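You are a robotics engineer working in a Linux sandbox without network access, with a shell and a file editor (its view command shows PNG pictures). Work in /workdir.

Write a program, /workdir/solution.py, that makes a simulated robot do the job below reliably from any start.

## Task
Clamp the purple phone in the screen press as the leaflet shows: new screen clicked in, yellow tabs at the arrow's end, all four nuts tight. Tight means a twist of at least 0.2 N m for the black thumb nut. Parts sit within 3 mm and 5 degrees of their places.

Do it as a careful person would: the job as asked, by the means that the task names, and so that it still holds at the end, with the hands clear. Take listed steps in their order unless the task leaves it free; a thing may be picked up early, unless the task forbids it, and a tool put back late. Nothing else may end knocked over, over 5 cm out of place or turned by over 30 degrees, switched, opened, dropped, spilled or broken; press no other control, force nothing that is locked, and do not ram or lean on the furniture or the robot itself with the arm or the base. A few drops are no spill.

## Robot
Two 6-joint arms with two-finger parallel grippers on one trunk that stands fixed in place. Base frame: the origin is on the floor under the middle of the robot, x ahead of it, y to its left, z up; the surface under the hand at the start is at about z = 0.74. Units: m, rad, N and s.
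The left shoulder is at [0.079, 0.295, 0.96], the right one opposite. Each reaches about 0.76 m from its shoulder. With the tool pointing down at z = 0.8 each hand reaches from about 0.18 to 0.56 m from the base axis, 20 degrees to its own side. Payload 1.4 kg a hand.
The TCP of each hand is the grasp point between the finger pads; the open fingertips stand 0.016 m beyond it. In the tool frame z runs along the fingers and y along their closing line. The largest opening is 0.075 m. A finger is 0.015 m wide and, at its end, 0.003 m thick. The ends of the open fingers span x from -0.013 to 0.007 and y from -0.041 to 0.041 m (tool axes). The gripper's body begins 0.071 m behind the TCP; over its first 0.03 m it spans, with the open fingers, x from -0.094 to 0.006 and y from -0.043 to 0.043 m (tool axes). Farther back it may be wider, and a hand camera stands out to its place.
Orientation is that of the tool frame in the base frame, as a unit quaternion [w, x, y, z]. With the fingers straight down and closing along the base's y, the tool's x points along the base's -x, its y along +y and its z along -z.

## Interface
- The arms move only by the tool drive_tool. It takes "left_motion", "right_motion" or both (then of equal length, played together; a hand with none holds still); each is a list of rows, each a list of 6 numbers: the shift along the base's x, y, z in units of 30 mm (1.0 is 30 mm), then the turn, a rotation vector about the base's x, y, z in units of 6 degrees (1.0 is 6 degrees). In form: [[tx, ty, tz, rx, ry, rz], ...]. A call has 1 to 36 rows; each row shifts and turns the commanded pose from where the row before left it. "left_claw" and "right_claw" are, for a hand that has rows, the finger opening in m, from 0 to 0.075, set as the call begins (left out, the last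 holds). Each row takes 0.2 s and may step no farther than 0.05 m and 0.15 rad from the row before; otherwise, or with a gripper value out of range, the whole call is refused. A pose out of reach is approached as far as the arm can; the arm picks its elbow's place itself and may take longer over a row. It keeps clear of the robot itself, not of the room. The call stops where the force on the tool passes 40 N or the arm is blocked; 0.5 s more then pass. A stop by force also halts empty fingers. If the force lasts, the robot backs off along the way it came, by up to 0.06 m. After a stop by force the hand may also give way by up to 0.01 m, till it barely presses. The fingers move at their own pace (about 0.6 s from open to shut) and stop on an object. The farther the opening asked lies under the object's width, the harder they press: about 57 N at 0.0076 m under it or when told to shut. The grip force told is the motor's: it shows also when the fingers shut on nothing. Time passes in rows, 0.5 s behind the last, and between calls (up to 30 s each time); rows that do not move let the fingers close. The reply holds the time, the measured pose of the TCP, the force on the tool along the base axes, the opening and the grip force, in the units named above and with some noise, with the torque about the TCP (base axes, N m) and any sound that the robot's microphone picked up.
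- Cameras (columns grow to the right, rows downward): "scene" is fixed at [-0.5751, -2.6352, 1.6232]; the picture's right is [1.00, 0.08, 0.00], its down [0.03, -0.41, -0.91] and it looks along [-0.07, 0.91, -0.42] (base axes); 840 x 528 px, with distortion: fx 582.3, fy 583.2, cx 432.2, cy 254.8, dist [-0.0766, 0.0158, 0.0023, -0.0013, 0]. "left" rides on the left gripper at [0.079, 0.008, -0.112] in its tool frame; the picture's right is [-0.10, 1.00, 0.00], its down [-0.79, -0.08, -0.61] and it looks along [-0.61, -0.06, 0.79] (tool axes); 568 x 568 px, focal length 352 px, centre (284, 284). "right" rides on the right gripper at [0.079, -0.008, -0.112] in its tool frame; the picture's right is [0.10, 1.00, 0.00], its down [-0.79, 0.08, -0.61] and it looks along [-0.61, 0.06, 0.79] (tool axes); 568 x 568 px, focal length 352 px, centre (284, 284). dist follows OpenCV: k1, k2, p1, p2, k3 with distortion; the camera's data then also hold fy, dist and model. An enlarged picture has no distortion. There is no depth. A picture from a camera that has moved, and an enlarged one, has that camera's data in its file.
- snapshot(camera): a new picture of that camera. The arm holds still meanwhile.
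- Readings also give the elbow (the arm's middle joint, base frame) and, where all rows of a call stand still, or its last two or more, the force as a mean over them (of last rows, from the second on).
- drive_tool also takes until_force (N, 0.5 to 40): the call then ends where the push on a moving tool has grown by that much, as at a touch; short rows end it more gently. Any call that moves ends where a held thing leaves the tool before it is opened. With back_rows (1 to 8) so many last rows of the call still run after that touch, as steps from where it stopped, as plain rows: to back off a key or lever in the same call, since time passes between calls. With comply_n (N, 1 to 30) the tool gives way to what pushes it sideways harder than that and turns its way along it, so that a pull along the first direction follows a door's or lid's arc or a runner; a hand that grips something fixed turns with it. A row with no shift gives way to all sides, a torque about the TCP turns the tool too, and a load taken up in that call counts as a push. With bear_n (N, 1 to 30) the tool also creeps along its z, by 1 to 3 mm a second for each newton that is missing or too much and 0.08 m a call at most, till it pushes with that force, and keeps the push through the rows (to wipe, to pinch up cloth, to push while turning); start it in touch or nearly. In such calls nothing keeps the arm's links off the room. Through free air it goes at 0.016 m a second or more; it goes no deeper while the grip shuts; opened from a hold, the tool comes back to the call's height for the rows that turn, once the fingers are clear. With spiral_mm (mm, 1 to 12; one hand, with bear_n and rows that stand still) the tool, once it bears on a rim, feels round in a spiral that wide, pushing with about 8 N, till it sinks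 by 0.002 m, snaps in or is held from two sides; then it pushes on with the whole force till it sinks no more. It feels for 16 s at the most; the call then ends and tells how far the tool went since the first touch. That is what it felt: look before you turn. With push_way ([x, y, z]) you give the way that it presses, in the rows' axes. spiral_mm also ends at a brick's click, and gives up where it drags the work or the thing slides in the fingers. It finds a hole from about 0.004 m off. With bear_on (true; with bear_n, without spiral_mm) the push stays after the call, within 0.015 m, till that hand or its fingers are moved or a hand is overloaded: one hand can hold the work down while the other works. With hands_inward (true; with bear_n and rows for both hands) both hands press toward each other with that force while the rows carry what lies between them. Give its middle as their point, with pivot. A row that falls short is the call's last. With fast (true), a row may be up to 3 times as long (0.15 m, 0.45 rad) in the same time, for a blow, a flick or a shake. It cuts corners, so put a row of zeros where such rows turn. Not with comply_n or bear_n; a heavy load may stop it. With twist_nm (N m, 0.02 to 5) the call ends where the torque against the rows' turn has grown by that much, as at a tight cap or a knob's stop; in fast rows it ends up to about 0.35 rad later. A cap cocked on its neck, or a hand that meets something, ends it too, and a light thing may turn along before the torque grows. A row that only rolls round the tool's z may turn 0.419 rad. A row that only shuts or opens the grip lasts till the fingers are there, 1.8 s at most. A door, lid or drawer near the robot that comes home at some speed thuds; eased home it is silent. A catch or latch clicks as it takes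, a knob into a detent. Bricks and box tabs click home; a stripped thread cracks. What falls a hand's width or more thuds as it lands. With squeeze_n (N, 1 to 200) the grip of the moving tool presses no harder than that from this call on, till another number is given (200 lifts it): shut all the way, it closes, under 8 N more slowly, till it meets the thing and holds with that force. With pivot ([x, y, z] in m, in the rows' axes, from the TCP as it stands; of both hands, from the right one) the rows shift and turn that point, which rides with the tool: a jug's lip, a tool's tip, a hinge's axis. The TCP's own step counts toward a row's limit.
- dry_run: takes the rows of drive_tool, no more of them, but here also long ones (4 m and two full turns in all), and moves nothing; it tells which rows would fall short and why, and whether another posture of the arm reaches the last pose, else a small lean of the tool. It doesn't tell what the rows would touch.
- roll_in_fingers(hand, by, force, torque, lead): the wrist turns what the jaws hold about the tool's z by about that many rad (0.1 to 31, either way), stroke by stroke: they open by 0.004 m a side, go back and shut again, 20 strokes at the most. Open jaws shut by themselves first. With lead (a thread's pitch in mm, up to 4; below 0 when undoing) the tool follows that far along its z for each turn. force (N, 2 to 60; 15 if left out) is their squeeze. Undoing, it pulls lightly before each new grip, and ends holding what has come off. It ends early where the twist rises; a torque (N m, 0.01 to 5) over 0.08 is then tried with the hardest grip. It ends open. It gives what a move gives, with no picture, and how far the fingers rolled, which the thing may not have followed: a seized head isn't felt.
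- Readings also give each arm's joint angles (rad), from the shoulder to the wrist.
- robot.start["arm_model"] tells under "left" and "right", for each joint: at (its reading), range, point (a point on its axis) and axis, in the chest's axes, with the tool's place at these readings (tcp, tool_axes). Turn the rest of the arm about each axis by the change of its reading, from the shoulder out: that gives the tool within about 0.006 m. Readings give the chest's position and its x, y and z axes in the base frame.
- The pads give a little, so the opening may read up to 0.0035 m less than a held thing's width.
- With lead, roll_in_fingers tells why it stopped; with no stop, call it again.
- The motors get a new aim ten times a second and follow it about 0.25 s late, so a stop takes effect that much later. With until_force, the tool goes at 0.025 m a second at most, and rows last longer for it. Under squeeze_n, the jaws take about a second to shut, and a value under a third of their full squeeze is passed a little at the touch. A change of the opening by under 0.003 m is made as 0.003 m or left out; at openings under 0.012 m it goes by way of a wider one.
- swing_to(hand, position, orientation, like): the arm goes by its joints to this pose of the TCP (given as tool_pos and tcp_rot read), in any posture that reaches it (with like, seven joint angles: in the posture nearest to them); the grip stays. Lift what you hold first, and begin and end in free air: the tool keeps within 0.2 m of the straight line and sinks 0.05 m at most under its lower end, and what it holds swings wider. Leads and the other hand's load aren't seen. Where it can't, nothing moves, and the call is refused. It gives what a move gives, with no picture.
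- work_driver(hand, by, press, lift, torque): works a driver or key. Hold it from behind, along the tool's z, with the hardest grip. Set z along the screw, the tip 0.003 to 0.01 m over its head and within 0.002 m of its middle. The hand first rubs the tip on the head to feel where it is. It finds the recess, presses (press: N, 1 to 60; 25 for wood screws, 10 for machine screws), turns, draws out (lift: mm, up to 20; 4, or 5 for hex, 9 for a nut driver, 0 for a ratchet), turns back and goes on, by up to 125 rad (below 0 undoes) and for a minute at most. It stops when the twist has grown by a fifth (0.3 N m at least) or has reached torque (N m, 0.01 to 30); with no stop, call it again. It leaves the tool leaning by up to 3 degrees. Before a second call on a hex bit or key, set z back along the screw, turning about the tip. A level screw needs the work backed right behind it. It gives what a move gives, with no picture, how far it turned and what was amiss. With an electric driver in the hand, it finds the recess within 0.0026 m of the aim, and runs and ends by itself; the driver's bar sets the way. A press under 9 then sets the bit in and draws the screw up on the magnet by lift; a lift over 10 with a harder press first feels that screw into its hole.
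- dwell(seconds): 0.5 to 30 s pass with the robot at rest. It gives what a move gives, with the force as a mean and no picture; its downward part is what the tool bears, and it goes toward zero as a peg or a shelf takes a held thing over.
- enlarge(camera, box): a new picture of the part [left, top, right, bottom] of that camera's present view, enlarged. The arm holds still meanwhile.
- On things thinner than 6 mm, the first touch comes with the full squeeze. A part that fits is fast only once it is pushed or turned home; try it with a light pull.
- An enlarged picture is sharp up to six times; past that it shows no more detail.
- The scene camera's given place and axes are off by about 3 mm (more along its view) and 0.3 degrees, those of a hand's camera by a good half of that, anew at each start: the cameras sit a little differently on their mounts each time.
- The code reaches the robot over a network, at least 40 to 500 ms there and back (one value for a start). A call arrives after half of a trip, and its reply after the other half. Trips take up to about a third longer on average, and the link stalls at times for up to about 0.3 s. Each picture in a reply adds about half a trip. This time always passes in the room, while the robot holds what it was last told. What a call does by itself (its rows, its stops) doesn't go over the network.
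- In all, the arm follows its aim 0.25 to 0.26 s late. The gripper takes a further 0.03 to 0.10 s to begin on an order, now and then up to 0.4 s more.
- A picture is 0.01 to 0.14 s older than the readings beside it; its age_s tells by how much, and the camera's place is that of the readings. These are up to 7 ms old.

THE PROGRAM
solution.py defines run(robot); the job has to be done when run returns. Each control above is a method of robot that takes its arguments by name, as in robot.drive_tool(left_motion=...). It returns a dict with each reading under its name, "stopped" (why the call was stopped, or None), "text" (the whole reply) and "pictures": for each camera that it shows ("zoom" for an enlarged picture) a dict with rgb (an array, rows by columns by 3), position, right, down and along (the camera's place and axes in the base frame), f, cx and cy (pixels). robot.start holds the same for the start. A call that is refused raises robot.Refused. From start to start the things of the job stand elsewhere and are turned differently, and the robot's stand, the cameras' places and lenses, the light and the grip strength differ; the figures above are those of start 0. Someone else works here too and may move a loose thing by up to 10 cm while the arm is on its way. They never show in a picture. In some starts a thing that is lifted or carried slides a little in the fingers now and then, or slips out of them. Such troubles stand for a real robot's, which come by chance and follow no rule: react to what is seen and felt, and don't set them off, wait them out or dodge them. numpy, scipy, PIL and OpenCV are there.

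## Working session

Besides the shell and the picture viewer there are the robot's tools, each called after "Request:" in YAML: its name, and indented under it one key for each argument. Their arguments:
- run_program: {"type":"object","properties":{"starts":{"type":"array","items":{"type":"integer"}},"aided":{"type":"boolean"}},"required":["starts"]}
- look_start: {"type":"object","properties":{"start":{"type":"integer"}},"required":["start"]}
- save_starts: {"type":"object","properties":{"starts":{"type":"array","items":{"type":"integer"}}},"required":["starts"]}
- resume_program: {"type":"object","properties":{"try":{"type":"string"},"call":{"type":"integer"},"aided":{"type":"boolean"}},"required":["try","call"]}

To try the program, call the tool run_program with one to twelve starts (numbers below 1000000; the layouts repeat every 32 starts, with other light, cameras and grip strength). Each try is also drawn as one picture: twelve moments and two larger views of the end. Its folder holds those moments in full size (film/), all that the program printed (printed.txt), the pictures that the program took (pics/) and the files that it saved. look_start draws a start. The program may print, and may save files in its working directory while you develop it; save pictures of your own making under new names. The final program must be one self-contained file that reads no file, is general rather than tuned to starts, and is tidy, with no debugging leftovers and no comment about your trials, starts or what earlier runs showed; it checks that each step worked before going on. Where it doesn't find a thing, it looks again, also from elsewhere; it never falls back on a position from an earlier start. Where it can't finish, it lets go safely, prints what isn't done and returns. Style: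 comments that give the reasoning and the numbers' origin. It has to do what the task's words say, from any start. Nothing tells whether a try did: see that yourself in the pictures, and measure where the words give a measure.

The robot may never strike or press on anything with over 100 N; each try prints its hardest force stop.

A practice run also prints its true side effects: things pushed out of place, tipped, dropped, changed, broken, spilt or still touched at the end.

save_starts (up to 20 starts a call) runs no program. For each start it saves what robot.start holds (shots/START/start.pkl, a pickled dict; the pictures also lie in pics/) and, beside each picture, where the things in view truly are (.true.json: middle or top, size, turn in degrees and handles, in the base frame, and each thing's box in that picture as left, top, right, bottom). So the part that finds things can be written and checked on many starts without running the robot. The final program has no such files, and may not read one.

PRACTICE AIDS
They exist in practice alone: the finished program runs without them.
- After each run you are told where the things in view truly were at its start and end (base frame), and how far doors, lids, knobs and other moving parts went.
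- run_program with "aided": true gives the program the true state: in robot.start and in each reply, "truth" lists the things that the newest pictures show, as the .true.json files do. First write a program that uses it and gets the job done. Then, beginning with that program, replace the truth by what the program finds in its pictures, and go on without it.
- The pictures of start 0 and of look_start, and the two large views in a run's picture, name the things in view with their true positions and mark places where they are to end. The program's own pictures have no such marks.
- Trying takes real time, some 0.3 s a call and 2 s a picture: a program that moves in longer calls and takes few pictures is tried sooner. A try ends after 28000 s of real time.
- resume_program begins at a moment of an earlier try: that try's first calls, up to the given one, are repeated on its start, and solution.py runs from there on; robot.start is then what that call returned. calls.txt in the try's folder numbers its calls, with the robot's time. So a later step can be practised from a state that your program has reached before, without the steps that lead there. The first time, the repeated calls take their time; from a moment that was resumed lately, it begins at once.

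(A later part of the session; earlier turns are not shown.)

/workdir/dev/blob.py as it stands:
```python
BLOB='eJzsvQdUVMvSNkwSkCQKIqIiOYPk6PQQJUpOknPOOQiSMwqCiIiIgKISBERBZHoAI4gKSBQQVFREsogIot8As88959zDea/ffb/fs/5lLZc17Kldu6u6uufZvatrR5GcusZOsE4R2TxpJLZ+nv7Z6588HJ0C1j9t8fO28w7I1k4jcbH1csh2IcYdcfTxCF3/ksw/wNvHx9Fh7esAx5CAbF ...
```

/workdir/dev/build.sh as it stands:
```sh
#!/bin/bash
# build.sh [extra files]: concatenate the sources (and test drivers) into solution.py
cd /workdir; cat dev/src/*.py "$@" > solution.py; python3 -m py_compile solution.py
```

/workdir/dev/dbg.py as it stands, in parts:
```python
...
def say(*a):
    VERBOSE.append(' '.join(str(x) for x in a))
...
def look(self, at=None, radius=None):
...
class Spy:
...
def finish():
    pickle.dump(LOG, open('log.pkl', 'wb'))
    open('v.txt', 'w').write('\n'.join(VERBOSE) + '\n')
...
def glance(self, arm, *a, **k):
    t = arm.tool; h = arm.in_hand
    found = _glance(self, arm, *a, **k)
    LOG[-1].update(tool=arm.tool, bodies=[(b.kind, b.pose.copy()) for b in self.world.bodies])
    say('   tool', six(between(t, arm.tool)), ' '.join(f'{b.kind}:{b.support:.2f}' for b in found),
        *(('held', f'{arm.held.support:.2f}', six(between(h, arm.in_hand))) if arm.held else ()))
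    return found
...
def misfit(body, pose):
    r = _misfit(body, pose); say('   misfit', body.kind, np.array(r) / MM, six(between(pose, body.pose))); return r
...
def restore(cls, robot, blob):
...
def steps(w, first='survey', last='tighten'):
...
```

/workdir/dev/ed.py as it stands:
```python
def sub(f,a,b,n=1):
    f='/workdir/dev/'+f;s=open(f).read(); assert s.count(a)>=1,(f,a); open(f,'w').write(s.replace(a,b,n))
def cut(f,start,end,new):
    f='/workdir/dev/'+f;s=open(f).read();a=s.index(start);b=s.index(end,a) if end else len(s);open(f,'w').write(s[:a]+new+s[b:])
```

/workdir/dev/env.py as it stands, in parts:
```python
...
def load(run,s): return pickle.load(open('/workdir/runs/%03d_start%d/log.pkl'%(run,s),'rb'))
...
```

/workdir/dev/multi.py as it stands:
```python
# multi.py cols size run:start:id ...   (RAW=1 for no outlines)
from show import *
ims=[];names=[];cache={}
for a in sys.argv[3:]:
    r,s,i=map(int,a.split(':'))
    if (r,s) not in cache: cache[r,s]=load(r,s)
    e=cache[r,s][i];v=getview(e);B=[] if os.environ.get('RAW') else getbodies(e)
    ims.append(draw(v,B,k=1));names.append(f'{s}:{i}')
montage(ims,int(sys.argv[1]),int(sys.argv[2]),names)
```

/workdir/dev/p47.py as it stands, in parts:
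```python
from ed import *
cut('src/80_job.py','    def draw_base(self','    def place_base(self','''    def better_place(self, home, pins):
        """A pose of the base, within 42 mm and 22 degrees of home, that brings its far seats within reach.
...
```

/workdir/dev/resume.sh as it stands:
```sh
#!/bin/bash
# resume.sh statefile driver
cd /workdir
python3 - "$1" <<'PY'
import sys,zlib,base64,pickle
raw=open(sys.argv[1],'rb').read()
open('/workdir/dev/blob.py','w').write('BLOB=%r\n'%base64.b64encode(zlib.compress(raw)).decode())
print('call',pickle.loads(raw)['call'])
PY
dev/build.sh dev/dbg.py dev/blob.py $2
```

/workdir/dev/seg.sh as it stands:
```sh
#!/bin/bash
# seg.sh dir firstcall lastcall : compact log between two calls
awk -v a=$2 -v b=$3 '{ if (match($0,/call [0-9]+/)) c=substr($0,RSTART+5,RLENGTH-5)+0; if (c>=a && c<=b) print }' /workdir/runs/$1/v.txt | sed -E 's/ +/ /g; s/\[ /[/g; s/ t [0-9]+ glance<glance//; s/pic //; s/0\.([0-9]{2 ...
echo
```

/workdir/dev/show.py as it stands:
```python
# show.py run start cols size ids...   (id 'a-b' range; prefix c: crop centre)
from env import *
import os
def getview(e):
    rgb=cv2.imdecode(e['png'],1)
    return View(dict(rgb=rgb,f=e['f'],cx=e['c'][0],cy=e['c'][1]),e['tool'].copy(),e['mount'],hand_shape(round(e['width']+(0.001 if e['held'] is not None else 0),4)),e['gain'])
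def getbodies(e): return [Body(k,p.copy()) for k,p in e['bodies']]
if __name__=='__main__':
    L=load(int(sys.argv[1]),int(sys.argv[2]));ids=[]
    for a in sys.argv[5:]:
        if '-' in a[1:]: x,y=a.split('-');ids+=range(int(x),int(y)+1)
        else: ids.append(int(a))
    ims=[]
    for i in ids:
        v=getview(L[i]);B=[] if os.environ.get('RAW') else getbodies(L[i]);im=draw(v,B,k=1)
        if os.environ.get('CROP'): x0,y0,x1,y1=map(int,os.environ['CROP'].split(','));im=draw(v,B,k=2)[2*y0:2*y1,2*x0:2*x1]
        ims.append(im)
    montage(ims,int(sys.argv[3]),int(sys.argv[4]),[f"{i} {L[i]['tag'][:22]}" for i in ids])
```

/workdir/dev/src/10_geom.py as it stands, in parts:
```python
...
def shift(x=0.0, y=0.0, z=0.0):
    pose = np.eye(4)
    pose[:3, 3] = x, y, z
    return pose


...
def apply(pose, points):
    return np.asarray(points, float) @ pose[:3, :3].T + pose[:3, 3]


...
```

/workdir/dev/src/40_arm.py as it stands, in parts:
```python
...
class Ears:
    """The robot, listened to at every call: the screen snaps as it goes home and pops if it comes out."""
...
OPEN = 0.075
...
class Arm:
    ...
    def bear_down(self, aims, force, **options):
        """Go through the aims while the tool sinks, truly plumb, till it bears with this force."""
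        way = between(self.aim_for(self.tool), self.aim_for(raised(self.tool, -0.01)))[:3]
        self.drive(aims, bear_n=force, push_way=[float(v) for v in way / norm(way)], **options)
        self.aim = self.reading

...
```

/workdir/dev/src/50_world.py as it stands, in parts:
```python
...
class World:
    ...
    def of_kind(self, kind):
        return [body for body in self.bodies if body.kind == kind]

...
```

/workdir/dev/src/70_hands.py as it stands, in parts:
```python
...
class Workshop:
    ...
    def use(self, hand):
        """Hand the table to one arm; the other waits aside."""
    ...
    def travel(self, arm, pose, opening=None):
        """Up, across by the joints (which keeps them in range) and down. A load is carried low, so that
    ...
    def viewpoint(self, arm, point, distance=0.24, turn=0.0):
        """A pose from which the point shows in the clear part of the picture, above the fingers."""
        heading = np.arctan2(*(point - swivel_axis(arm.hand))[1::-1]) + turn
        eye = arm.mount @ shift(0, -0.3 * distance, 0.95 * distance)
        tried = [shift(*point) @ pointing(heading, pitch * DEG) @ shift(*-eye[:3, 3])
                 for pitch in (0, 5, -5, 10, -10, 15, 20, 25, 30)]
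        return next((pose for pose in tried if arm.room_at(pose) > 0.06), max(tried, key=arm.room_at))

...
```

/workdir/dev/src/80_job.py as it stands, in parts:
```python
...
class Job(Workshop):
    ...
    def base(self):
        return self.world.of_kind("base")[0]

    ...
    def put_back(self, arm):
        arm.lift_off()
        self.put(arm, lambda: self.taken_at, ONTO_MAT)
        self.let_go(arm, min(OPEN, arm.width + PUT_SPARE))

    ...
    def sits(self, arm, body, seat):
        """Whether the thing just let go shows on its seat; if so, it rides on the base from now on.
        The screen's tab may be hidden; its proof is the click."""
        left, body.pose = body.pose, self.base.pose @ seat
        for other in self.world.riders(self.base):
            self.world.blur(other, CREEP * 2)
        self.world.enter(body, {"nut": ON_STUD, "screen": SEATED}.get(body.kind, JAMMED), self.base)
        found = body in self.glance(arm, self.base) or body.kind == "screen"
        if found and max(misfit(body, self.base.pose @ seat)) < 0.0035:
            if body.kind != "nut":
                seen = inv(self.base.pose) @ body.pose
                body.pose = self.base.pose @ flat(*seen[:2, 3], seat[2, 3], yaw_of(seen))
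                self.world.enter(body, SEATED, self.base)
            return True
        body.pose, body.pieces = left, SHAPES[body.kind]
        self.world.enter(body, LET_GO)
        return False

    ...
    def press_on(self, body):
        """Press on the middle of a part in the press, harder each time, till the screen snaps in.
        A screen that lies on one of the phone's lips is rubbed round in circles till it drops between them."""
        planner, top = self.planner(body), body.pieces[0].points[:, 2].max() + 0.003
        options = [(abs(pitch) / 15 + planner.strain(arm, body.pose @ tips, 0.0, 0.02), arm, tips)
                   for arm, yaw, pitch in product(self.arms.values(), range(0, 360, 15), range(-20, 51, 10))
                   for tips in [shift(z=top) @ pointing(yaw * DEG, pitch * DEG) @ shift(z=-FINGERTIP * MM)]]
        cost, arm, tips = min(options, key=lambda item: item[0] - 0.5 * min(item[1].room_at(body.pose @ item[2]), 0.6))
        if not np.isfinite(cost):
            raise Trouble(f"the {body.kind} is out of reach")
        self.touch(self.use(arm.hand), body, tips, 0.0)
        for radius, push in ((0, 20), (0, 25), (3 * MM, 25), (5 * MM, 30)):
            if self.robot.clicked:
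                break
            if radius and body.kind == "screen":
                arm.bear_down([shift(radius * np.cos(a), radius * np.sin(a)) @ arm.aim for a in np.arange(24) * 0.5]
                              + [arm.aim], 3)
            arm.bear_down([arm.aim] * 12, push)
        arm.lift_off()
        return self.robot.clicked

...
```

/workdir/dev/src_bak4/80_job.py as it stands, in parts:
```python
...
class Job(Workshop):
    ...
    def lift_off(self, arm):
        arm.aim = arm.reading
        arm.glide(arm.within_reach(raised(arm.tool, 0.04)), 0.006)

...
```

View /workdir/dev/v.png

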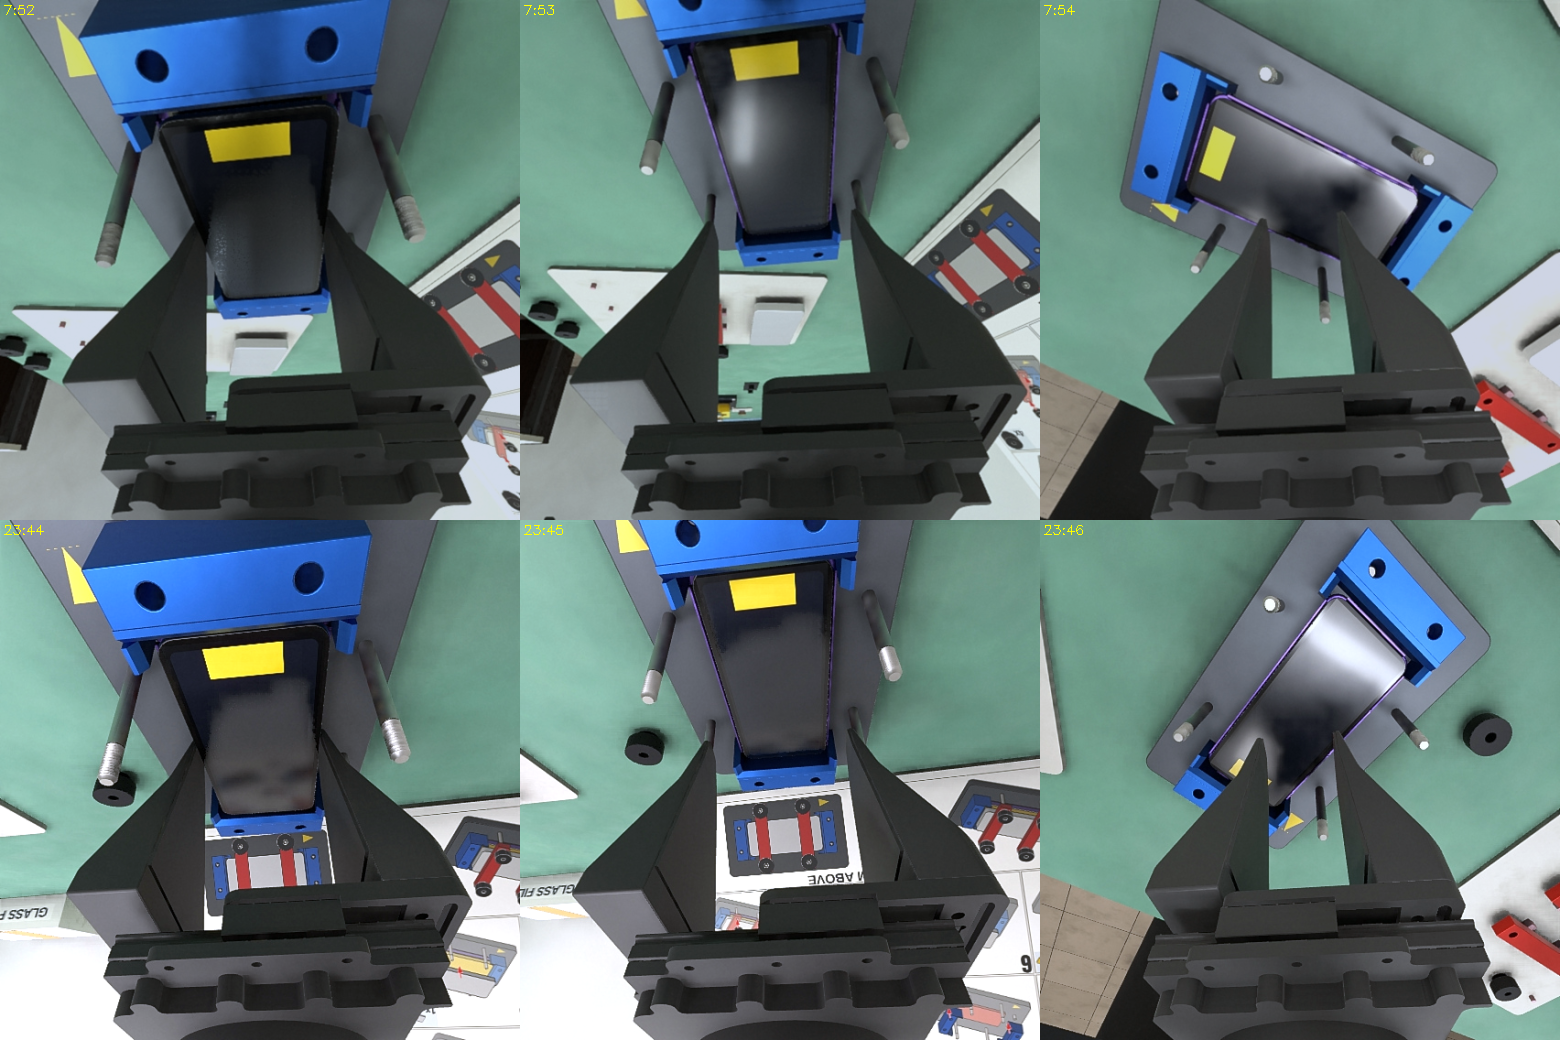

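```bash
cd /workdir; dev/seg.sh 043_start25 151 232 420 | head -40; sed -n 186,196p runs/043_start7/calls.txt | cut -c1-250
```

```text
 [42 call 151]; tool [0.4 1. 0.1 0.1 -0.1 0.1] phone:.89 stop:.88 base:.73 stop:.97; misfit phone [1. 0.7] [0.6 0.5 0.6 0.1 -0.1 -0.2]; sits phone True .89; == saved phone at call 151; misfit screen [403.4 -15.7] [-61.5 269.5 -16. -0.6 -0.1 -167.6]; plan screen left 0.7 yaw 180 pitch 10 lean 0 tip [0. 0. -3.1] to [557.7 294.4 776. ]
[43 call 154]; tool [0.7 -1.9 -1.3 -0.1 0. -0.2] screen:.95 pad:1.00; settle left [-0.6 -0.2 -1.5 -0.2 0.2 0.1] F [4. 2.9 -0.7]
[44 call 157]; tool [0. 0.4 -0.1 0.1 0. 0.1] screen:.96 pad:1.00; settle left [-0.4 0.6 1.2 0.1 -0.1 0. ] F [-6.4 -3.9 0. ]; grip left 0.0 -> 0.0539 16.5 F [-6.7 -3.6 0.3]
[45 call 164]; tool [0.5 -0.9 -1. -0. 0.1 -0.1] pad:.97 held .99 [-1.4 -0.1 -2.5 -0.1 -0.5 -0.1]; take screen True
[46 call 167]; tool [0.5 1.3 1.8 0.1 -0.2 0.2] phone:.89 stop:.75 base:.73 stop:.90 held .82 [-0.2 0. 6.4 -0. 0.9 -0. ]; settle left [-0.1 -0.5 -1.3 0.1 -0.1 -0.1] F [7. 0.9 -0.9]
[47 call 170]; tool [0.1 -0.4 -0.2 -0.1 0. -0. ] phone:.84 stop:.71 base:.74 stop:.96 held .85 [1.8 0. -0.7 -0.2 -1. -0.1]; misfit screen [1.2 -0.3] [0.7 0.9 -1.4 -1. -0.1 -0. ]; settle left [-0.1 0.3 -0.8 0.1 0.1 0.1] F [-5. -0.5 -1.1]
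[48 call 176]; tool [0.5 0.5 1. 0. -0.1 0.1] phone:.94 stop:.78 base:.76 stop:.98 held .86 [0.5 -0. -0.2 -0.1 -0.2 0. ]; misfit screen [1.7 0.3] [0.5 1.4 0.1 -0.1 -0.1 0.2]; settle left [-0.6 0.2 0.1 0.1 0. 0. ] F [4.1 -1.1 -0.3]
[49 call 182]; tool [0.2 -0.9 0.7 -0. -0.1 -0.1] stop:.77 base:.69 stop:1.00 held .81 [2.1 0.2 -1. -0.1 -0.9 -0.3]; misfit screen [1.4 1.6] [0.2 1.2 0.8 -0.8 0. 0.2]; settle left [-0.6 0.5 0.4 0.1 -0.2 0.1] F [-2.3 -0.5 -0.4]
[50 call 188]; tool [0.5 0.7 0.7 0.1 -0.1 0.1] phone:.97 stop:.76 base:.79 stop:1.00 held .78 [-0. 0. -0. -0. 0. 0.]; misfit screen [1.6 1.5] [-0.1 1.6 1.1 0.2 -0.3 0.1]; settle left [0.5 0.4 -0. -0.1 -0.1 -0.1] F [2.8 -0.9 0. ]
[51 call 195]; caught up base [-0.4 0.9 0. -0. -0. 0.2]; tool [0.3 0.1 0.7 0. -0.1 0. ] phone:.97 stop:.78 base:.79 stop:1.00 held .76 [0.5 -0. -0.2 -0.1 -1.6 0.1]; misfit screen [1.3 2.5] [1. 0.5 0.7 -1.6 0.1 -0.1]; settle left [-0.5 0. -0.2 -0.1 0. 0.2] F [4.3 -0.4 -0.1]
[52 call 201]; tool [0.3 0.4 0.8 0.1 -0.1 0. ] phone:.93 stop:.71 base:.75 stop:1.00 held .79 [-0.1 0.1 -0.1 -0.3 -0.4 -0.1]; misfit screen [1. 1.1] [-0.1 0.6 0.5 -0.5 -0.3 0.3]; settle left [0.3 -0.1 -1.1 0.1 0.1 -0. ] F [-1.4 0.8 -1.4]
[53 call 208]; tool [0.3 1. -0. -0. -0. 0.1] phone:.78 stop:.72 base:.76 stop:.90 held 1.00 [-1.8 -0.2 -0.2 0. -0.9 0.1]; misfit screen [0.7 -0.4] [0.5 -0.2 -1.2 -0.7 0.2 -0.1]; put True; grip left 0.0611 -> 0.0617 0.1 F [4.5 -0.8 -1.1]
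[54 call 211]; tool [0.5 0.1 0.6 0. -0.1 0. ] phone:.63 stop:.83 base:.84 screen:.91 stop:.97; misfit screen [4.3 0.3] [-0.7 -4.2 0.3 -0.1 0. 0.1]; sits screen False .91; misfit screen [1. 5.9] [1. -0.1 5. -0.8 0.2 0. ]; plan screen left 0.7 yaw 180 pitch -0 lean 0 tip [5. -0. -4.] to [557.1 293.5 775.8]
[55 call 213]; tool [-0. 1. 1. 0.1 -0.1 0.1] phone:.83 stop:.80 base:.81 screen:.64 stop:.96; settle left [-0.3 -1. -0.5 -0.2 0. -0.2] F [-2.1 1.2 -0.2]
[56 call 217]; tool [0.2 -0.3 1.1 0. -0.1 -0. ] phone:.97 stop:.81 base:.70 screen:.73 stop:.96; settle left [0.9 1.4 0.5 0.2 -0.4 0.1] F [6.8 3.7 4.7]; grip left 0.0 -> 0.0 9.3 F [-0.8 -0.1 4.8]; grip left 0.0681 -> 0.0642 0.1 F [6.7 -0.9 6.1]; trouble 229 lost sight of the screen; grip left 0.075 -> 0.075 0.1 F [5.5 -1.9 -1.4]; 

186 440.2 s drive_tool
187 440.7 s snapshot
188 443.9 s drive_tool
189 447.1 s drive_tool
190 450.2 s drive_tool
191 453.4 s drive_tool
192 456.6 s drive_tool
193 459.7 s drive_tool
194 462.9 s drive_tool
195 466.1 s drive_tool
196 469.4 s drive_tool
```

```bash
cd /workdir/dev; RAW=1 python3 multi.py 3 520 43:25:52 43:25:53 43:25:54 43:25:55 43:25:56 43:25:57
```

```text
(no output)
```

View /workdir/dev/v.png

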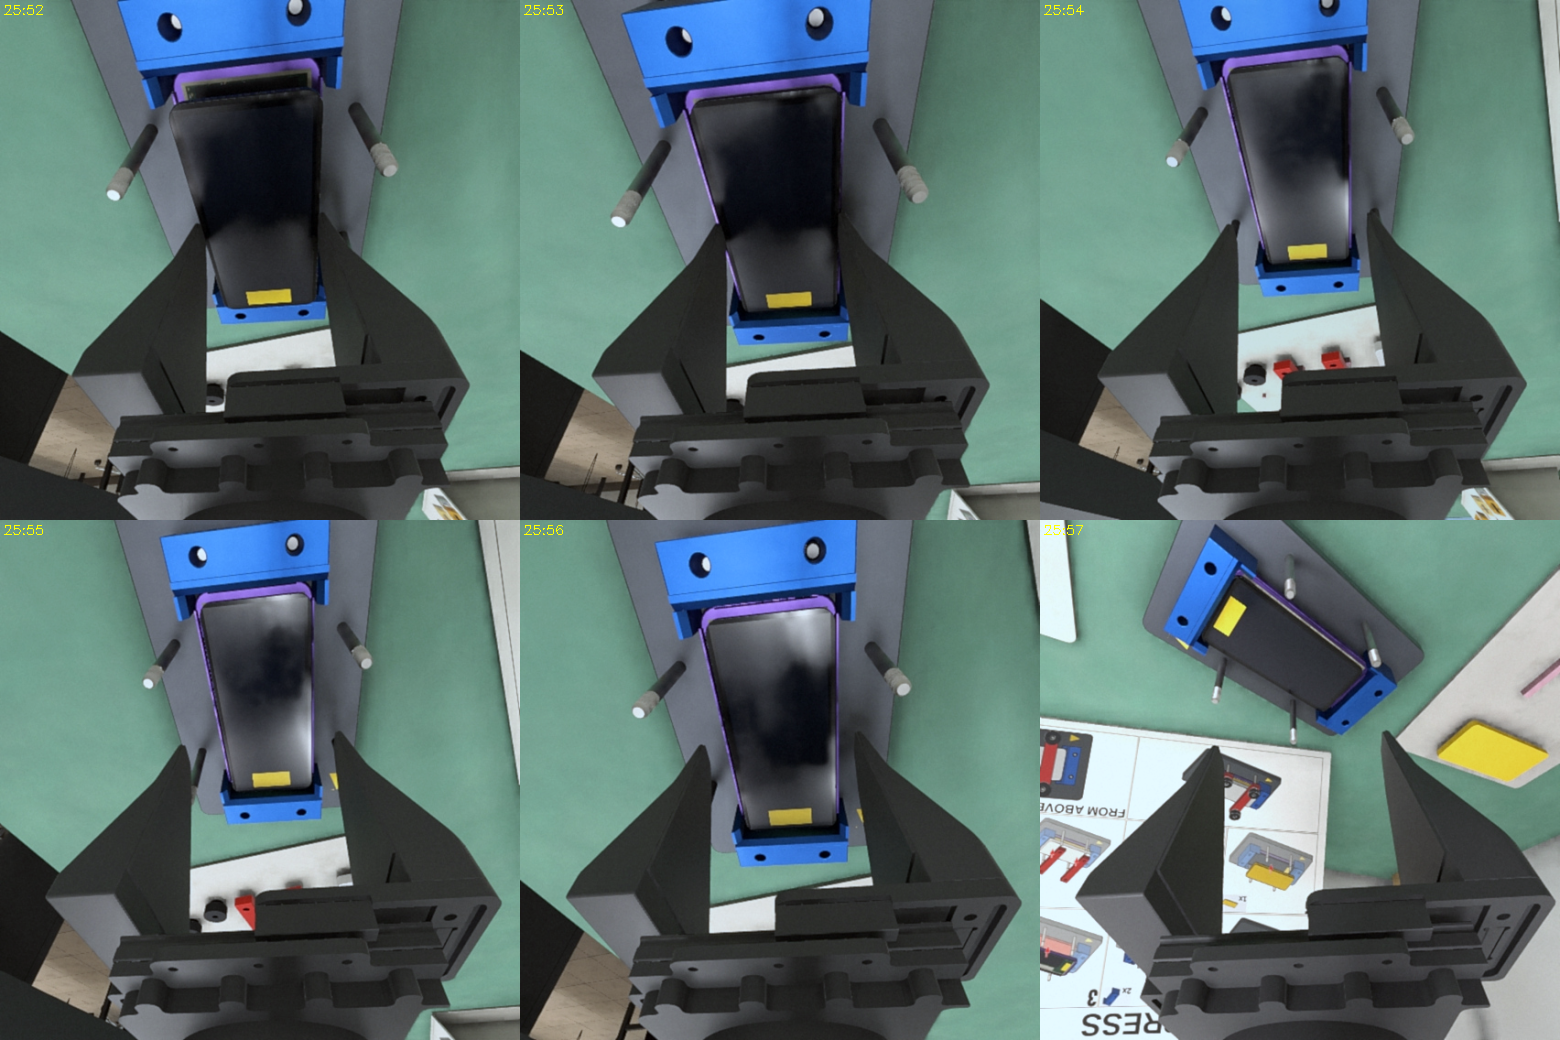

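```bash
cd /workdir/dev; cp -r src src_bak5; cat > p48.py <<'EOF'
from ed import *
f='src/80_job.py'
cut(f,'        for radius, push in ((0, 20)','        arm.lift_off()\n        return self.robot.clicked','''        for rub, push in ((0, 20), (4, 25), (7, 30)):
            if rub and body.kind == "screen" and not self.robot.clicked:
                # The arm's spring takes up 10 mm of each stroke before the screen slides.
                for way in body.pose[:3, 1::-1].T:
                    arm.bear_down([shift(*way * 0.016 * np.sin(a)) @ arm.aim for a in np.arange(33) * np.pi / 16], rub)
            if not self.robot.clicked:
                arm.bear_down([arm.aim] * 12, push)
''')
sub(f,"A screen that lies on one of the phone's lips is rubbed round in circles till it drops between them.","A screen that lies on one of the phone's lips is drawn to and fro, across and along, till it drops in.")
sub(f,"max(misfit(body, self.base.pose @ seat)) < 0.0035:","max(misfit(body, self.base.pose @ seat)) < (0.007 if body.kind == \"screen\" else 0.0035):")
EOF
cat ed.py; python3 p48.py; grep -n "for rub" -A9 src/80_job.py
cat > d12.py <<'EOF'
def run(robot):
    steps(restore(Job, Ears(Spy(robot)), BLOB), first='click', last='click')
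EOF
./resume.sh runs/043_start7/screen.state dev/d12.py
```

```text
def sub(f,a,b,n=1):
    f='/workdir/dev/'+f;s=open(f).read(); assert s.count(a)>=1,(f,a); open(f,'w').write(s.replace(a,b,n))
def cut(f,start,end,new):
    f='/workdir/dev/'+f;s=open(f).read();a=s.index(start);b=s.index(end,a) if end else len(s);open(f,'w').write(s[:a]+new+s[b:])
296:        for rub, push in ((0, 20), (4, 25), (7, 30)):
297-            if rub and body.kind == "screen" and not self.robot.clicked:
298-                # The arm's spring takes up 10 mm of each stroke before the screen slides.
299-                for way in body.pose[:3, 1::-1].T:
300-                    arm.bear_down([shift(*way * 0.016 * np.sin(a)) @ arm.aim for a in np.arange(33) * np.pi / 16], rub)
301-            if not self.robot.clicked:
302-                arm.bear_down([arm.aim] * 12, push)
303-        arm.lift_off()
304-        return self.robot.clicked
305-
call 185
```

Request:
resume_program:
  try: "043_start7"
  call: 185

```text
start 7: the program ran to its end; ended at 656 s after 57 calls; force stops 0; side effects: none; picture: runs/044_start7/film.png
truly, at the start (base frame, m): screen press base middle [0.563, 0.097, 0.775], turned -77.0 degrees; purple phone middle [0.405, 0.348, 0.756], turned -69.0 degrees; yellow cushion pad middle [0.573, 0.413, 0.756], turned -69.0 degrees; pressure plate middle [0.593, -0.18, 0.757], turned -90.0 degrees; blue end stop middle [0.414, 0.12, 0.753], turned 48.0 degrees; red clamp bar middle [0.518, -0.18, 0.757], turned -90.0 degrees; blue end stop middle [0.386, 0.012, 0.753], turned -14.0 degrees; red clamp bar middle [0.463, -0.18, 0.757], turned -90.0 degrees; new black screen middle [0.489, 0.38, 0.753], turned -69.0 degrees; black thumb nut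 middle [0.32, -0.1, 0.748], turned -151.0 degrees; black thumb nut middle [0.331, -0.157, 0.748], turned 20.0 degrees; black thumb nut middle [0.332, -0.218, 0.748], turned -26.0 degrees; black thumb nut middle [0.522, -0.317, 0.748], turned 151.0 degrees; clamp rest middle [0.503, -0.18, 0.746], turned -90.0 degrees; phone rest middle [0.489, 0.38, 0.746], turned -69.0 degrees
truly, at the end (base frame, m): screen press base middle [0.563, 0.097, 0.775], turned -77.0 degrees; purple phone middle [0.563, 0.098, 0.766], turned -77.0 degrees; yellow cushion pad middle [0.573, 0.413, 0.756], turned -69.0 degrees; pressure plate middle [0.593, -0.18, 0.757], turned -90.0 degrees; blue end stop middle [0.548, 0.164, 0.769], turned 104.0 degrees; red clamp bar middle [0.518, -0.18, 0.757], turned -90.0 degrees; blue end stop middle [0.579, 0.03, 0.769], turned -78.0 degrees; red clamp bar middle [0.463, -0.18, 0.757], turned -90.0 degrees; new black screen middle [0.563, 0.098, 0.771], turned -77.0 degrees; black thumb nut middle [0.332, -0.218, 0.748], turned -26.0 degrees; black thumb nut middle [0.522, -0.317, 0.748], turned 151.0 degrees; phone rest middle [0.489, 0.38, 0.746], turned -69.0 degrees; clamp rest middle [0.503, -0.18, 0.746], turned -90.0 degrees; screw stand middle [0.588, -0.64, 0.746], turned -90.0 degrees
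```

```bash
cd /workdir; dev/seg.sh 044_start7 185 300 900 | head; cd dev;  python3 - <<'EOF'
import pickle
L=pickle.load(open('/workdir/runs/044_start7/log.pkl','rb')); print(len(L))
EOF
RAW=1 python3 multi.py 2 780 44:7:0 44:7:1
```

```text
 [0 call 187]; tool [0.6 -0.2 0.2 -0.1 -0.1 0. ] phone:.73 screen:1.00 base:.81 stop:.80 stop:.83; grip left 0.0 -> 0.0007 0.0 F [-7.8 4.1 -0.2]; settle left [-0.4 0.2 -0.1 -0. 0. -0. ] F [2.8 -3.2 0.8]; bear 20 {} z 783.9 F [-5.2 3.6 20.5] t 460; bear 4 {} z 786.3 F [-6.5 2.8 6.5] t 468; bear 4 {} z 786.6 F [-5.8 4.2 5. ] t 475; bear 25 {} z 782.0 F [-5. 1.2 25.6] t 478; bear 7 {} z 785.7 F [-6.5 2.1 9.3] t 486; bear 7 {} z 785.9 F [-6.1 3.1 7.9] t 494; bear 30 {} z 776.1 F [-2.8 0.1 29. ] t 497; click False
[1 call 203]; tool [0.6 -1.2 2.7 -0.2 -0.3 -0.1] phone:.70 base:.85 stop:.85 stop:.80; grip left 0.0 -> 0.0 0.1 F [3.7 -1.8 1. ]; settle left [0.4 -0.5 0.6 -0. -0.1 -0. ] F [-5.3 3.1 0.6]; bear 20 {} z 784.6 F [-1.4 -0.6 20.3] t 526; bear 4 {} z 786.3 F [-6.8 2.8 7. ] t 534; bear 4 {} z 786.8 F [-5.6 3.2 5.8] t 542; bear 25 {} z 782.0 F [-2.2 -0.3 24.4] t 545; bear 7 {} z 786.0 F [-3. 0.3 9.3] t 553; bear 7 {} z 785.8 F [-4.8 3.5 8.9] t 560; bear 30 {} z 776.8 F [-6.1 0.9 29. ] t 564; click False
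[2 call 220]; tool [0.7 -0.1 0.7 -0.1 -0.2 0. ] phone:.79 screen:.93 base:.81 stop:.87 stop:.74; grip left 0.0 -> 0.0 38.7 F [-4. 2.8 -1.6]; settle left [0.4 -0.1 0.4 -0. -0. 0.1] F [2.6 -1.2 0.5]; bear 20 {} z 783.9 F [-3. -1.4 22.6] t 600; bear 4 {} z 786.3 F [-7. 2.4 6.7] t 607; bear 4 {} z 786.7 F [-5.8 4.5 6.2] t 615; bear 25 {} z 781.9 F [-4.6 1. 26. ] t 618; bear 7 {} z 785.6 F [-6.7 2.4 10. ] t 626; bear 7 {} z 785.9 F [-7.2 3.6 7.4] t 633; bear 30 {} z 776.3 F [-6.7 1.6 28.8] t 637; click False; trouble 237 the screen would not click in; == FAILED in click 237 Traceback (most recent call last):; File "solution.py", line 2400, in steps; {'survey': w.survey, 'base': w.place_base, 'click': w.click_in, 'tighten': w.tighten}.get(name, lambda: w.install(name))(); ~~~~~~~~~~~~~~~~~~~~~~~~~~~~~~~~~~~~~~~~~~~~~~~~~~~~~~~~~~~~~~~~~~~~~~~~~~~~~~~~~~~~~~~~~~~~~~~~~~~~~~~~~~~~~~~~~~~~~~~~^^;

3
```

View /workdir/dev/v.png

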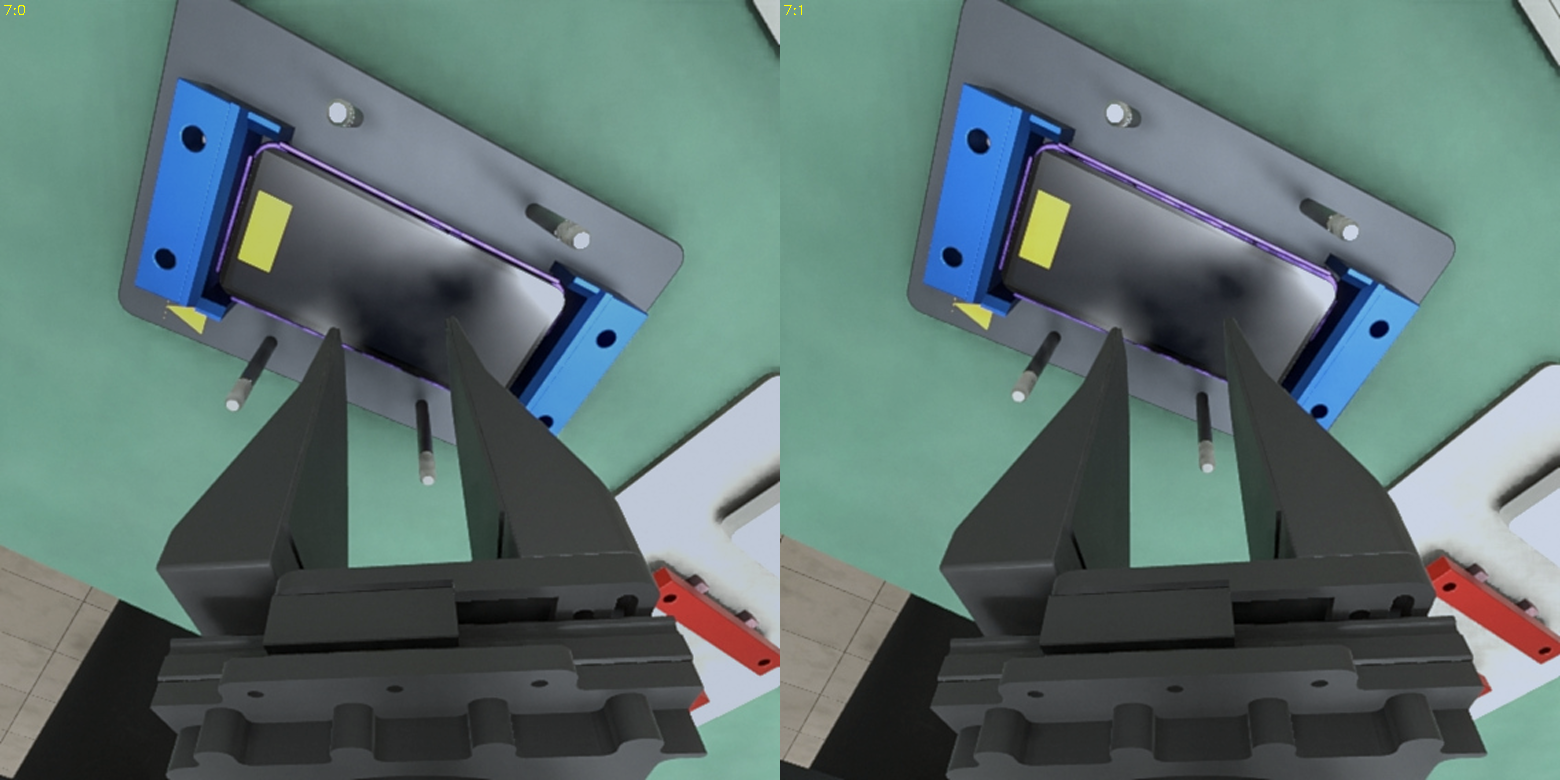

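```bash
cd /workdir/dev; cat > d13.py <<'EOF'
def tr(w, tag):
    r = w.robot.snapshot(camera='left')
    T = {t.get('name', t.get('what', '')): t for t in r.get('truth', [])} if isinstance(r.get('truth'), list) else r.get('truth')
    say(tag, [v for k, v in T.items() if 'screen' in k and 'base' not in k or 'purple' in k])
def run(robot):
    w = restore(Job, Ears(Spy(robot)), BLOB)
    try:
        arm = w.use('left'); sc = w.world.of_kind('screen')[0]
        w.travel(arm, w.viewpoint(arm, sc.pose[:3, 3], 0.17), OPEN)
        w.glance(arm, w.base)
        tr(w, 'start')
        for x in (-0.055, 0.055):
            arm.look(apply(sc.pose, [x, 0, 0.002]), 0.035)
        w.travel(arm, w.viewpoint(arm, sc.pose[:3, 3], 0.17, 0.9), OPEN)
        w.glance(arm, w.base)
        for x in (-0.055, 0.055):
            arm.look(apply(sc.pose, [x, 0, 0.002]), 0.035)
    except Exception:
        say(traceback.format_exc())
    finish()
EOF
./resume.sh runs/043_start7/screen.state dev/d13.py
```

```text
call 185
```

Request:
resume_program:
  try: "043_start7"
  call: 185
  aided: true

```text
start 7: the program ran to its end; ended at 452 s after 11 calls; force stops 0; side effects: none; picture: runs/045_start7/film.png
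truly, at the start (base frame, m): screen press base middle [0.563, 0.097, 0.775], turned -77.0 degrees; purple phone middle [0.405, 0.348, 0.756], turned -69.0 degrees; yellow cushion pad middle [0.573, 0.413, 0.756], turned -69.0 degrees; pressure plate middle [0.593, -0.18, 0.757], turned -90.0 degrees; blue end stop middle [0.414, 0.12, 0.753], turned 48.0 degrees; red clamp bar middle [0.518, -0.18, 0.757], turned -90.0 degrees; blue end stop middle [0.386, 0.012, 0.753], turned -14.0 degrees; red clamp bar middle [0.463, -0.18, 0.757], turned -90.0 degrees; new black screen middle [0.489, 0.38, 0.753], turned -69.0 degrees; black thumb nut middle [0.32, -0.1, 0.748], turned -151.0 degrees; black thumb nut middle [0.331, -0.157, 0.748], turned 20.0 degrees; black thumb nut middle [0.332, -0.218, 0.748], turned -26.0 degrees; black thumb nut middle [0.522, -0.317, 0.748], turned 151.0 degrees; clamp rest middle [0.503, -0.18, 0.746], turned -90.0 degrees; phone rest middle [0.489, 0.38, 0.746], turned -69.0 degrees
truly, at the end (base frame, m): screen press base middle [0.563, 0.097, 0.775], turned -77.0 degrees; purple phone middle [0.563, 0.097, 0.766], turned -77.0 degrees; yellow cushion pad middle [0.573, 0.413, 0.756], turned -69.0 degrees; pressure plate middle [0.593, -0.18, 0.757], turned -90.0 degrees; blue end stop middle [0.548, 0.164, 0.769], turned 103.0 degrees; red clamp bar middle [0.518, -0.18, 0.757], turned -90.0 degrees; blue end stop middle [0.579, 0.03, 0.769], turned -77.0 degrees; red clamp bar middle [0.463, -0.18, 0.757], turned -90.0 degrees; new black screen middle [0.563, 0.097, 0.771], turned -77.0 degrees; black thumb nut middle [0.332, -0.218, 0.748], turned -26.0 degrees; black thumb nut middle [0.522, -0.317, 0.748], turned 151.0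 degrees; leaflet middle [0.807, 0.113, 0.873], turned -95.0 degrees; clamp rest middle [0.503, -0.18, 0.746], turned -90.0 degrees; phone rest middle [0.489, 0.38, 0.746], turned -69.0 degrees; screw stand middle [0.588, -0.64, 0.746], turned -90.0 degrees
```

```bash
cd /workdir/dev; cat ../runs/045_start7/v.txt | cut -c1-900; RAW=1 python3 multi.py 2 780 45:7:1 45:7:2 45:7:4 45:7:5
```

```text
  [pic 0 call 188 t 442 glance<glance]
   tool [ 0.5  0.3  0.6 -0.1 -0.1  0.1] screen:1.00 base:0.83 stop:0.79 stop:1.00
start [{'name': 'purple phone', 'centre': [0.563, 0.097, 0.766], 'size': [0.124, 0.058, 0.008], 'yaw': -77.0, 'tilt': 0, 'foot_top_z': [0.762, 0.77]}, {'name': 'new black screen', 'centre': [0.563, 0.097, 0.771], 'size': [0.12, 0.054, 0.003], 'yaw': -77.0, 'tilt': 0, 'foot_top_z': [0.769, 0.772]}]
  [pic 1 call 190 t 442 run<<module>]
  [pic 2 call 191 t 442 run<<module>]
  [pic 3 call 194 t 449 glance<glance]
   tool [ 0.4 -0.7  0.5 -0.1 -0.2  0.1] phone:0.82 screen:1.00 base:0.92 stop:0.97 stop:0.93
  [pic 4 call 195 t 449 run<<module>]
  [pic 5 call 196 t 449 run<<module>]
```

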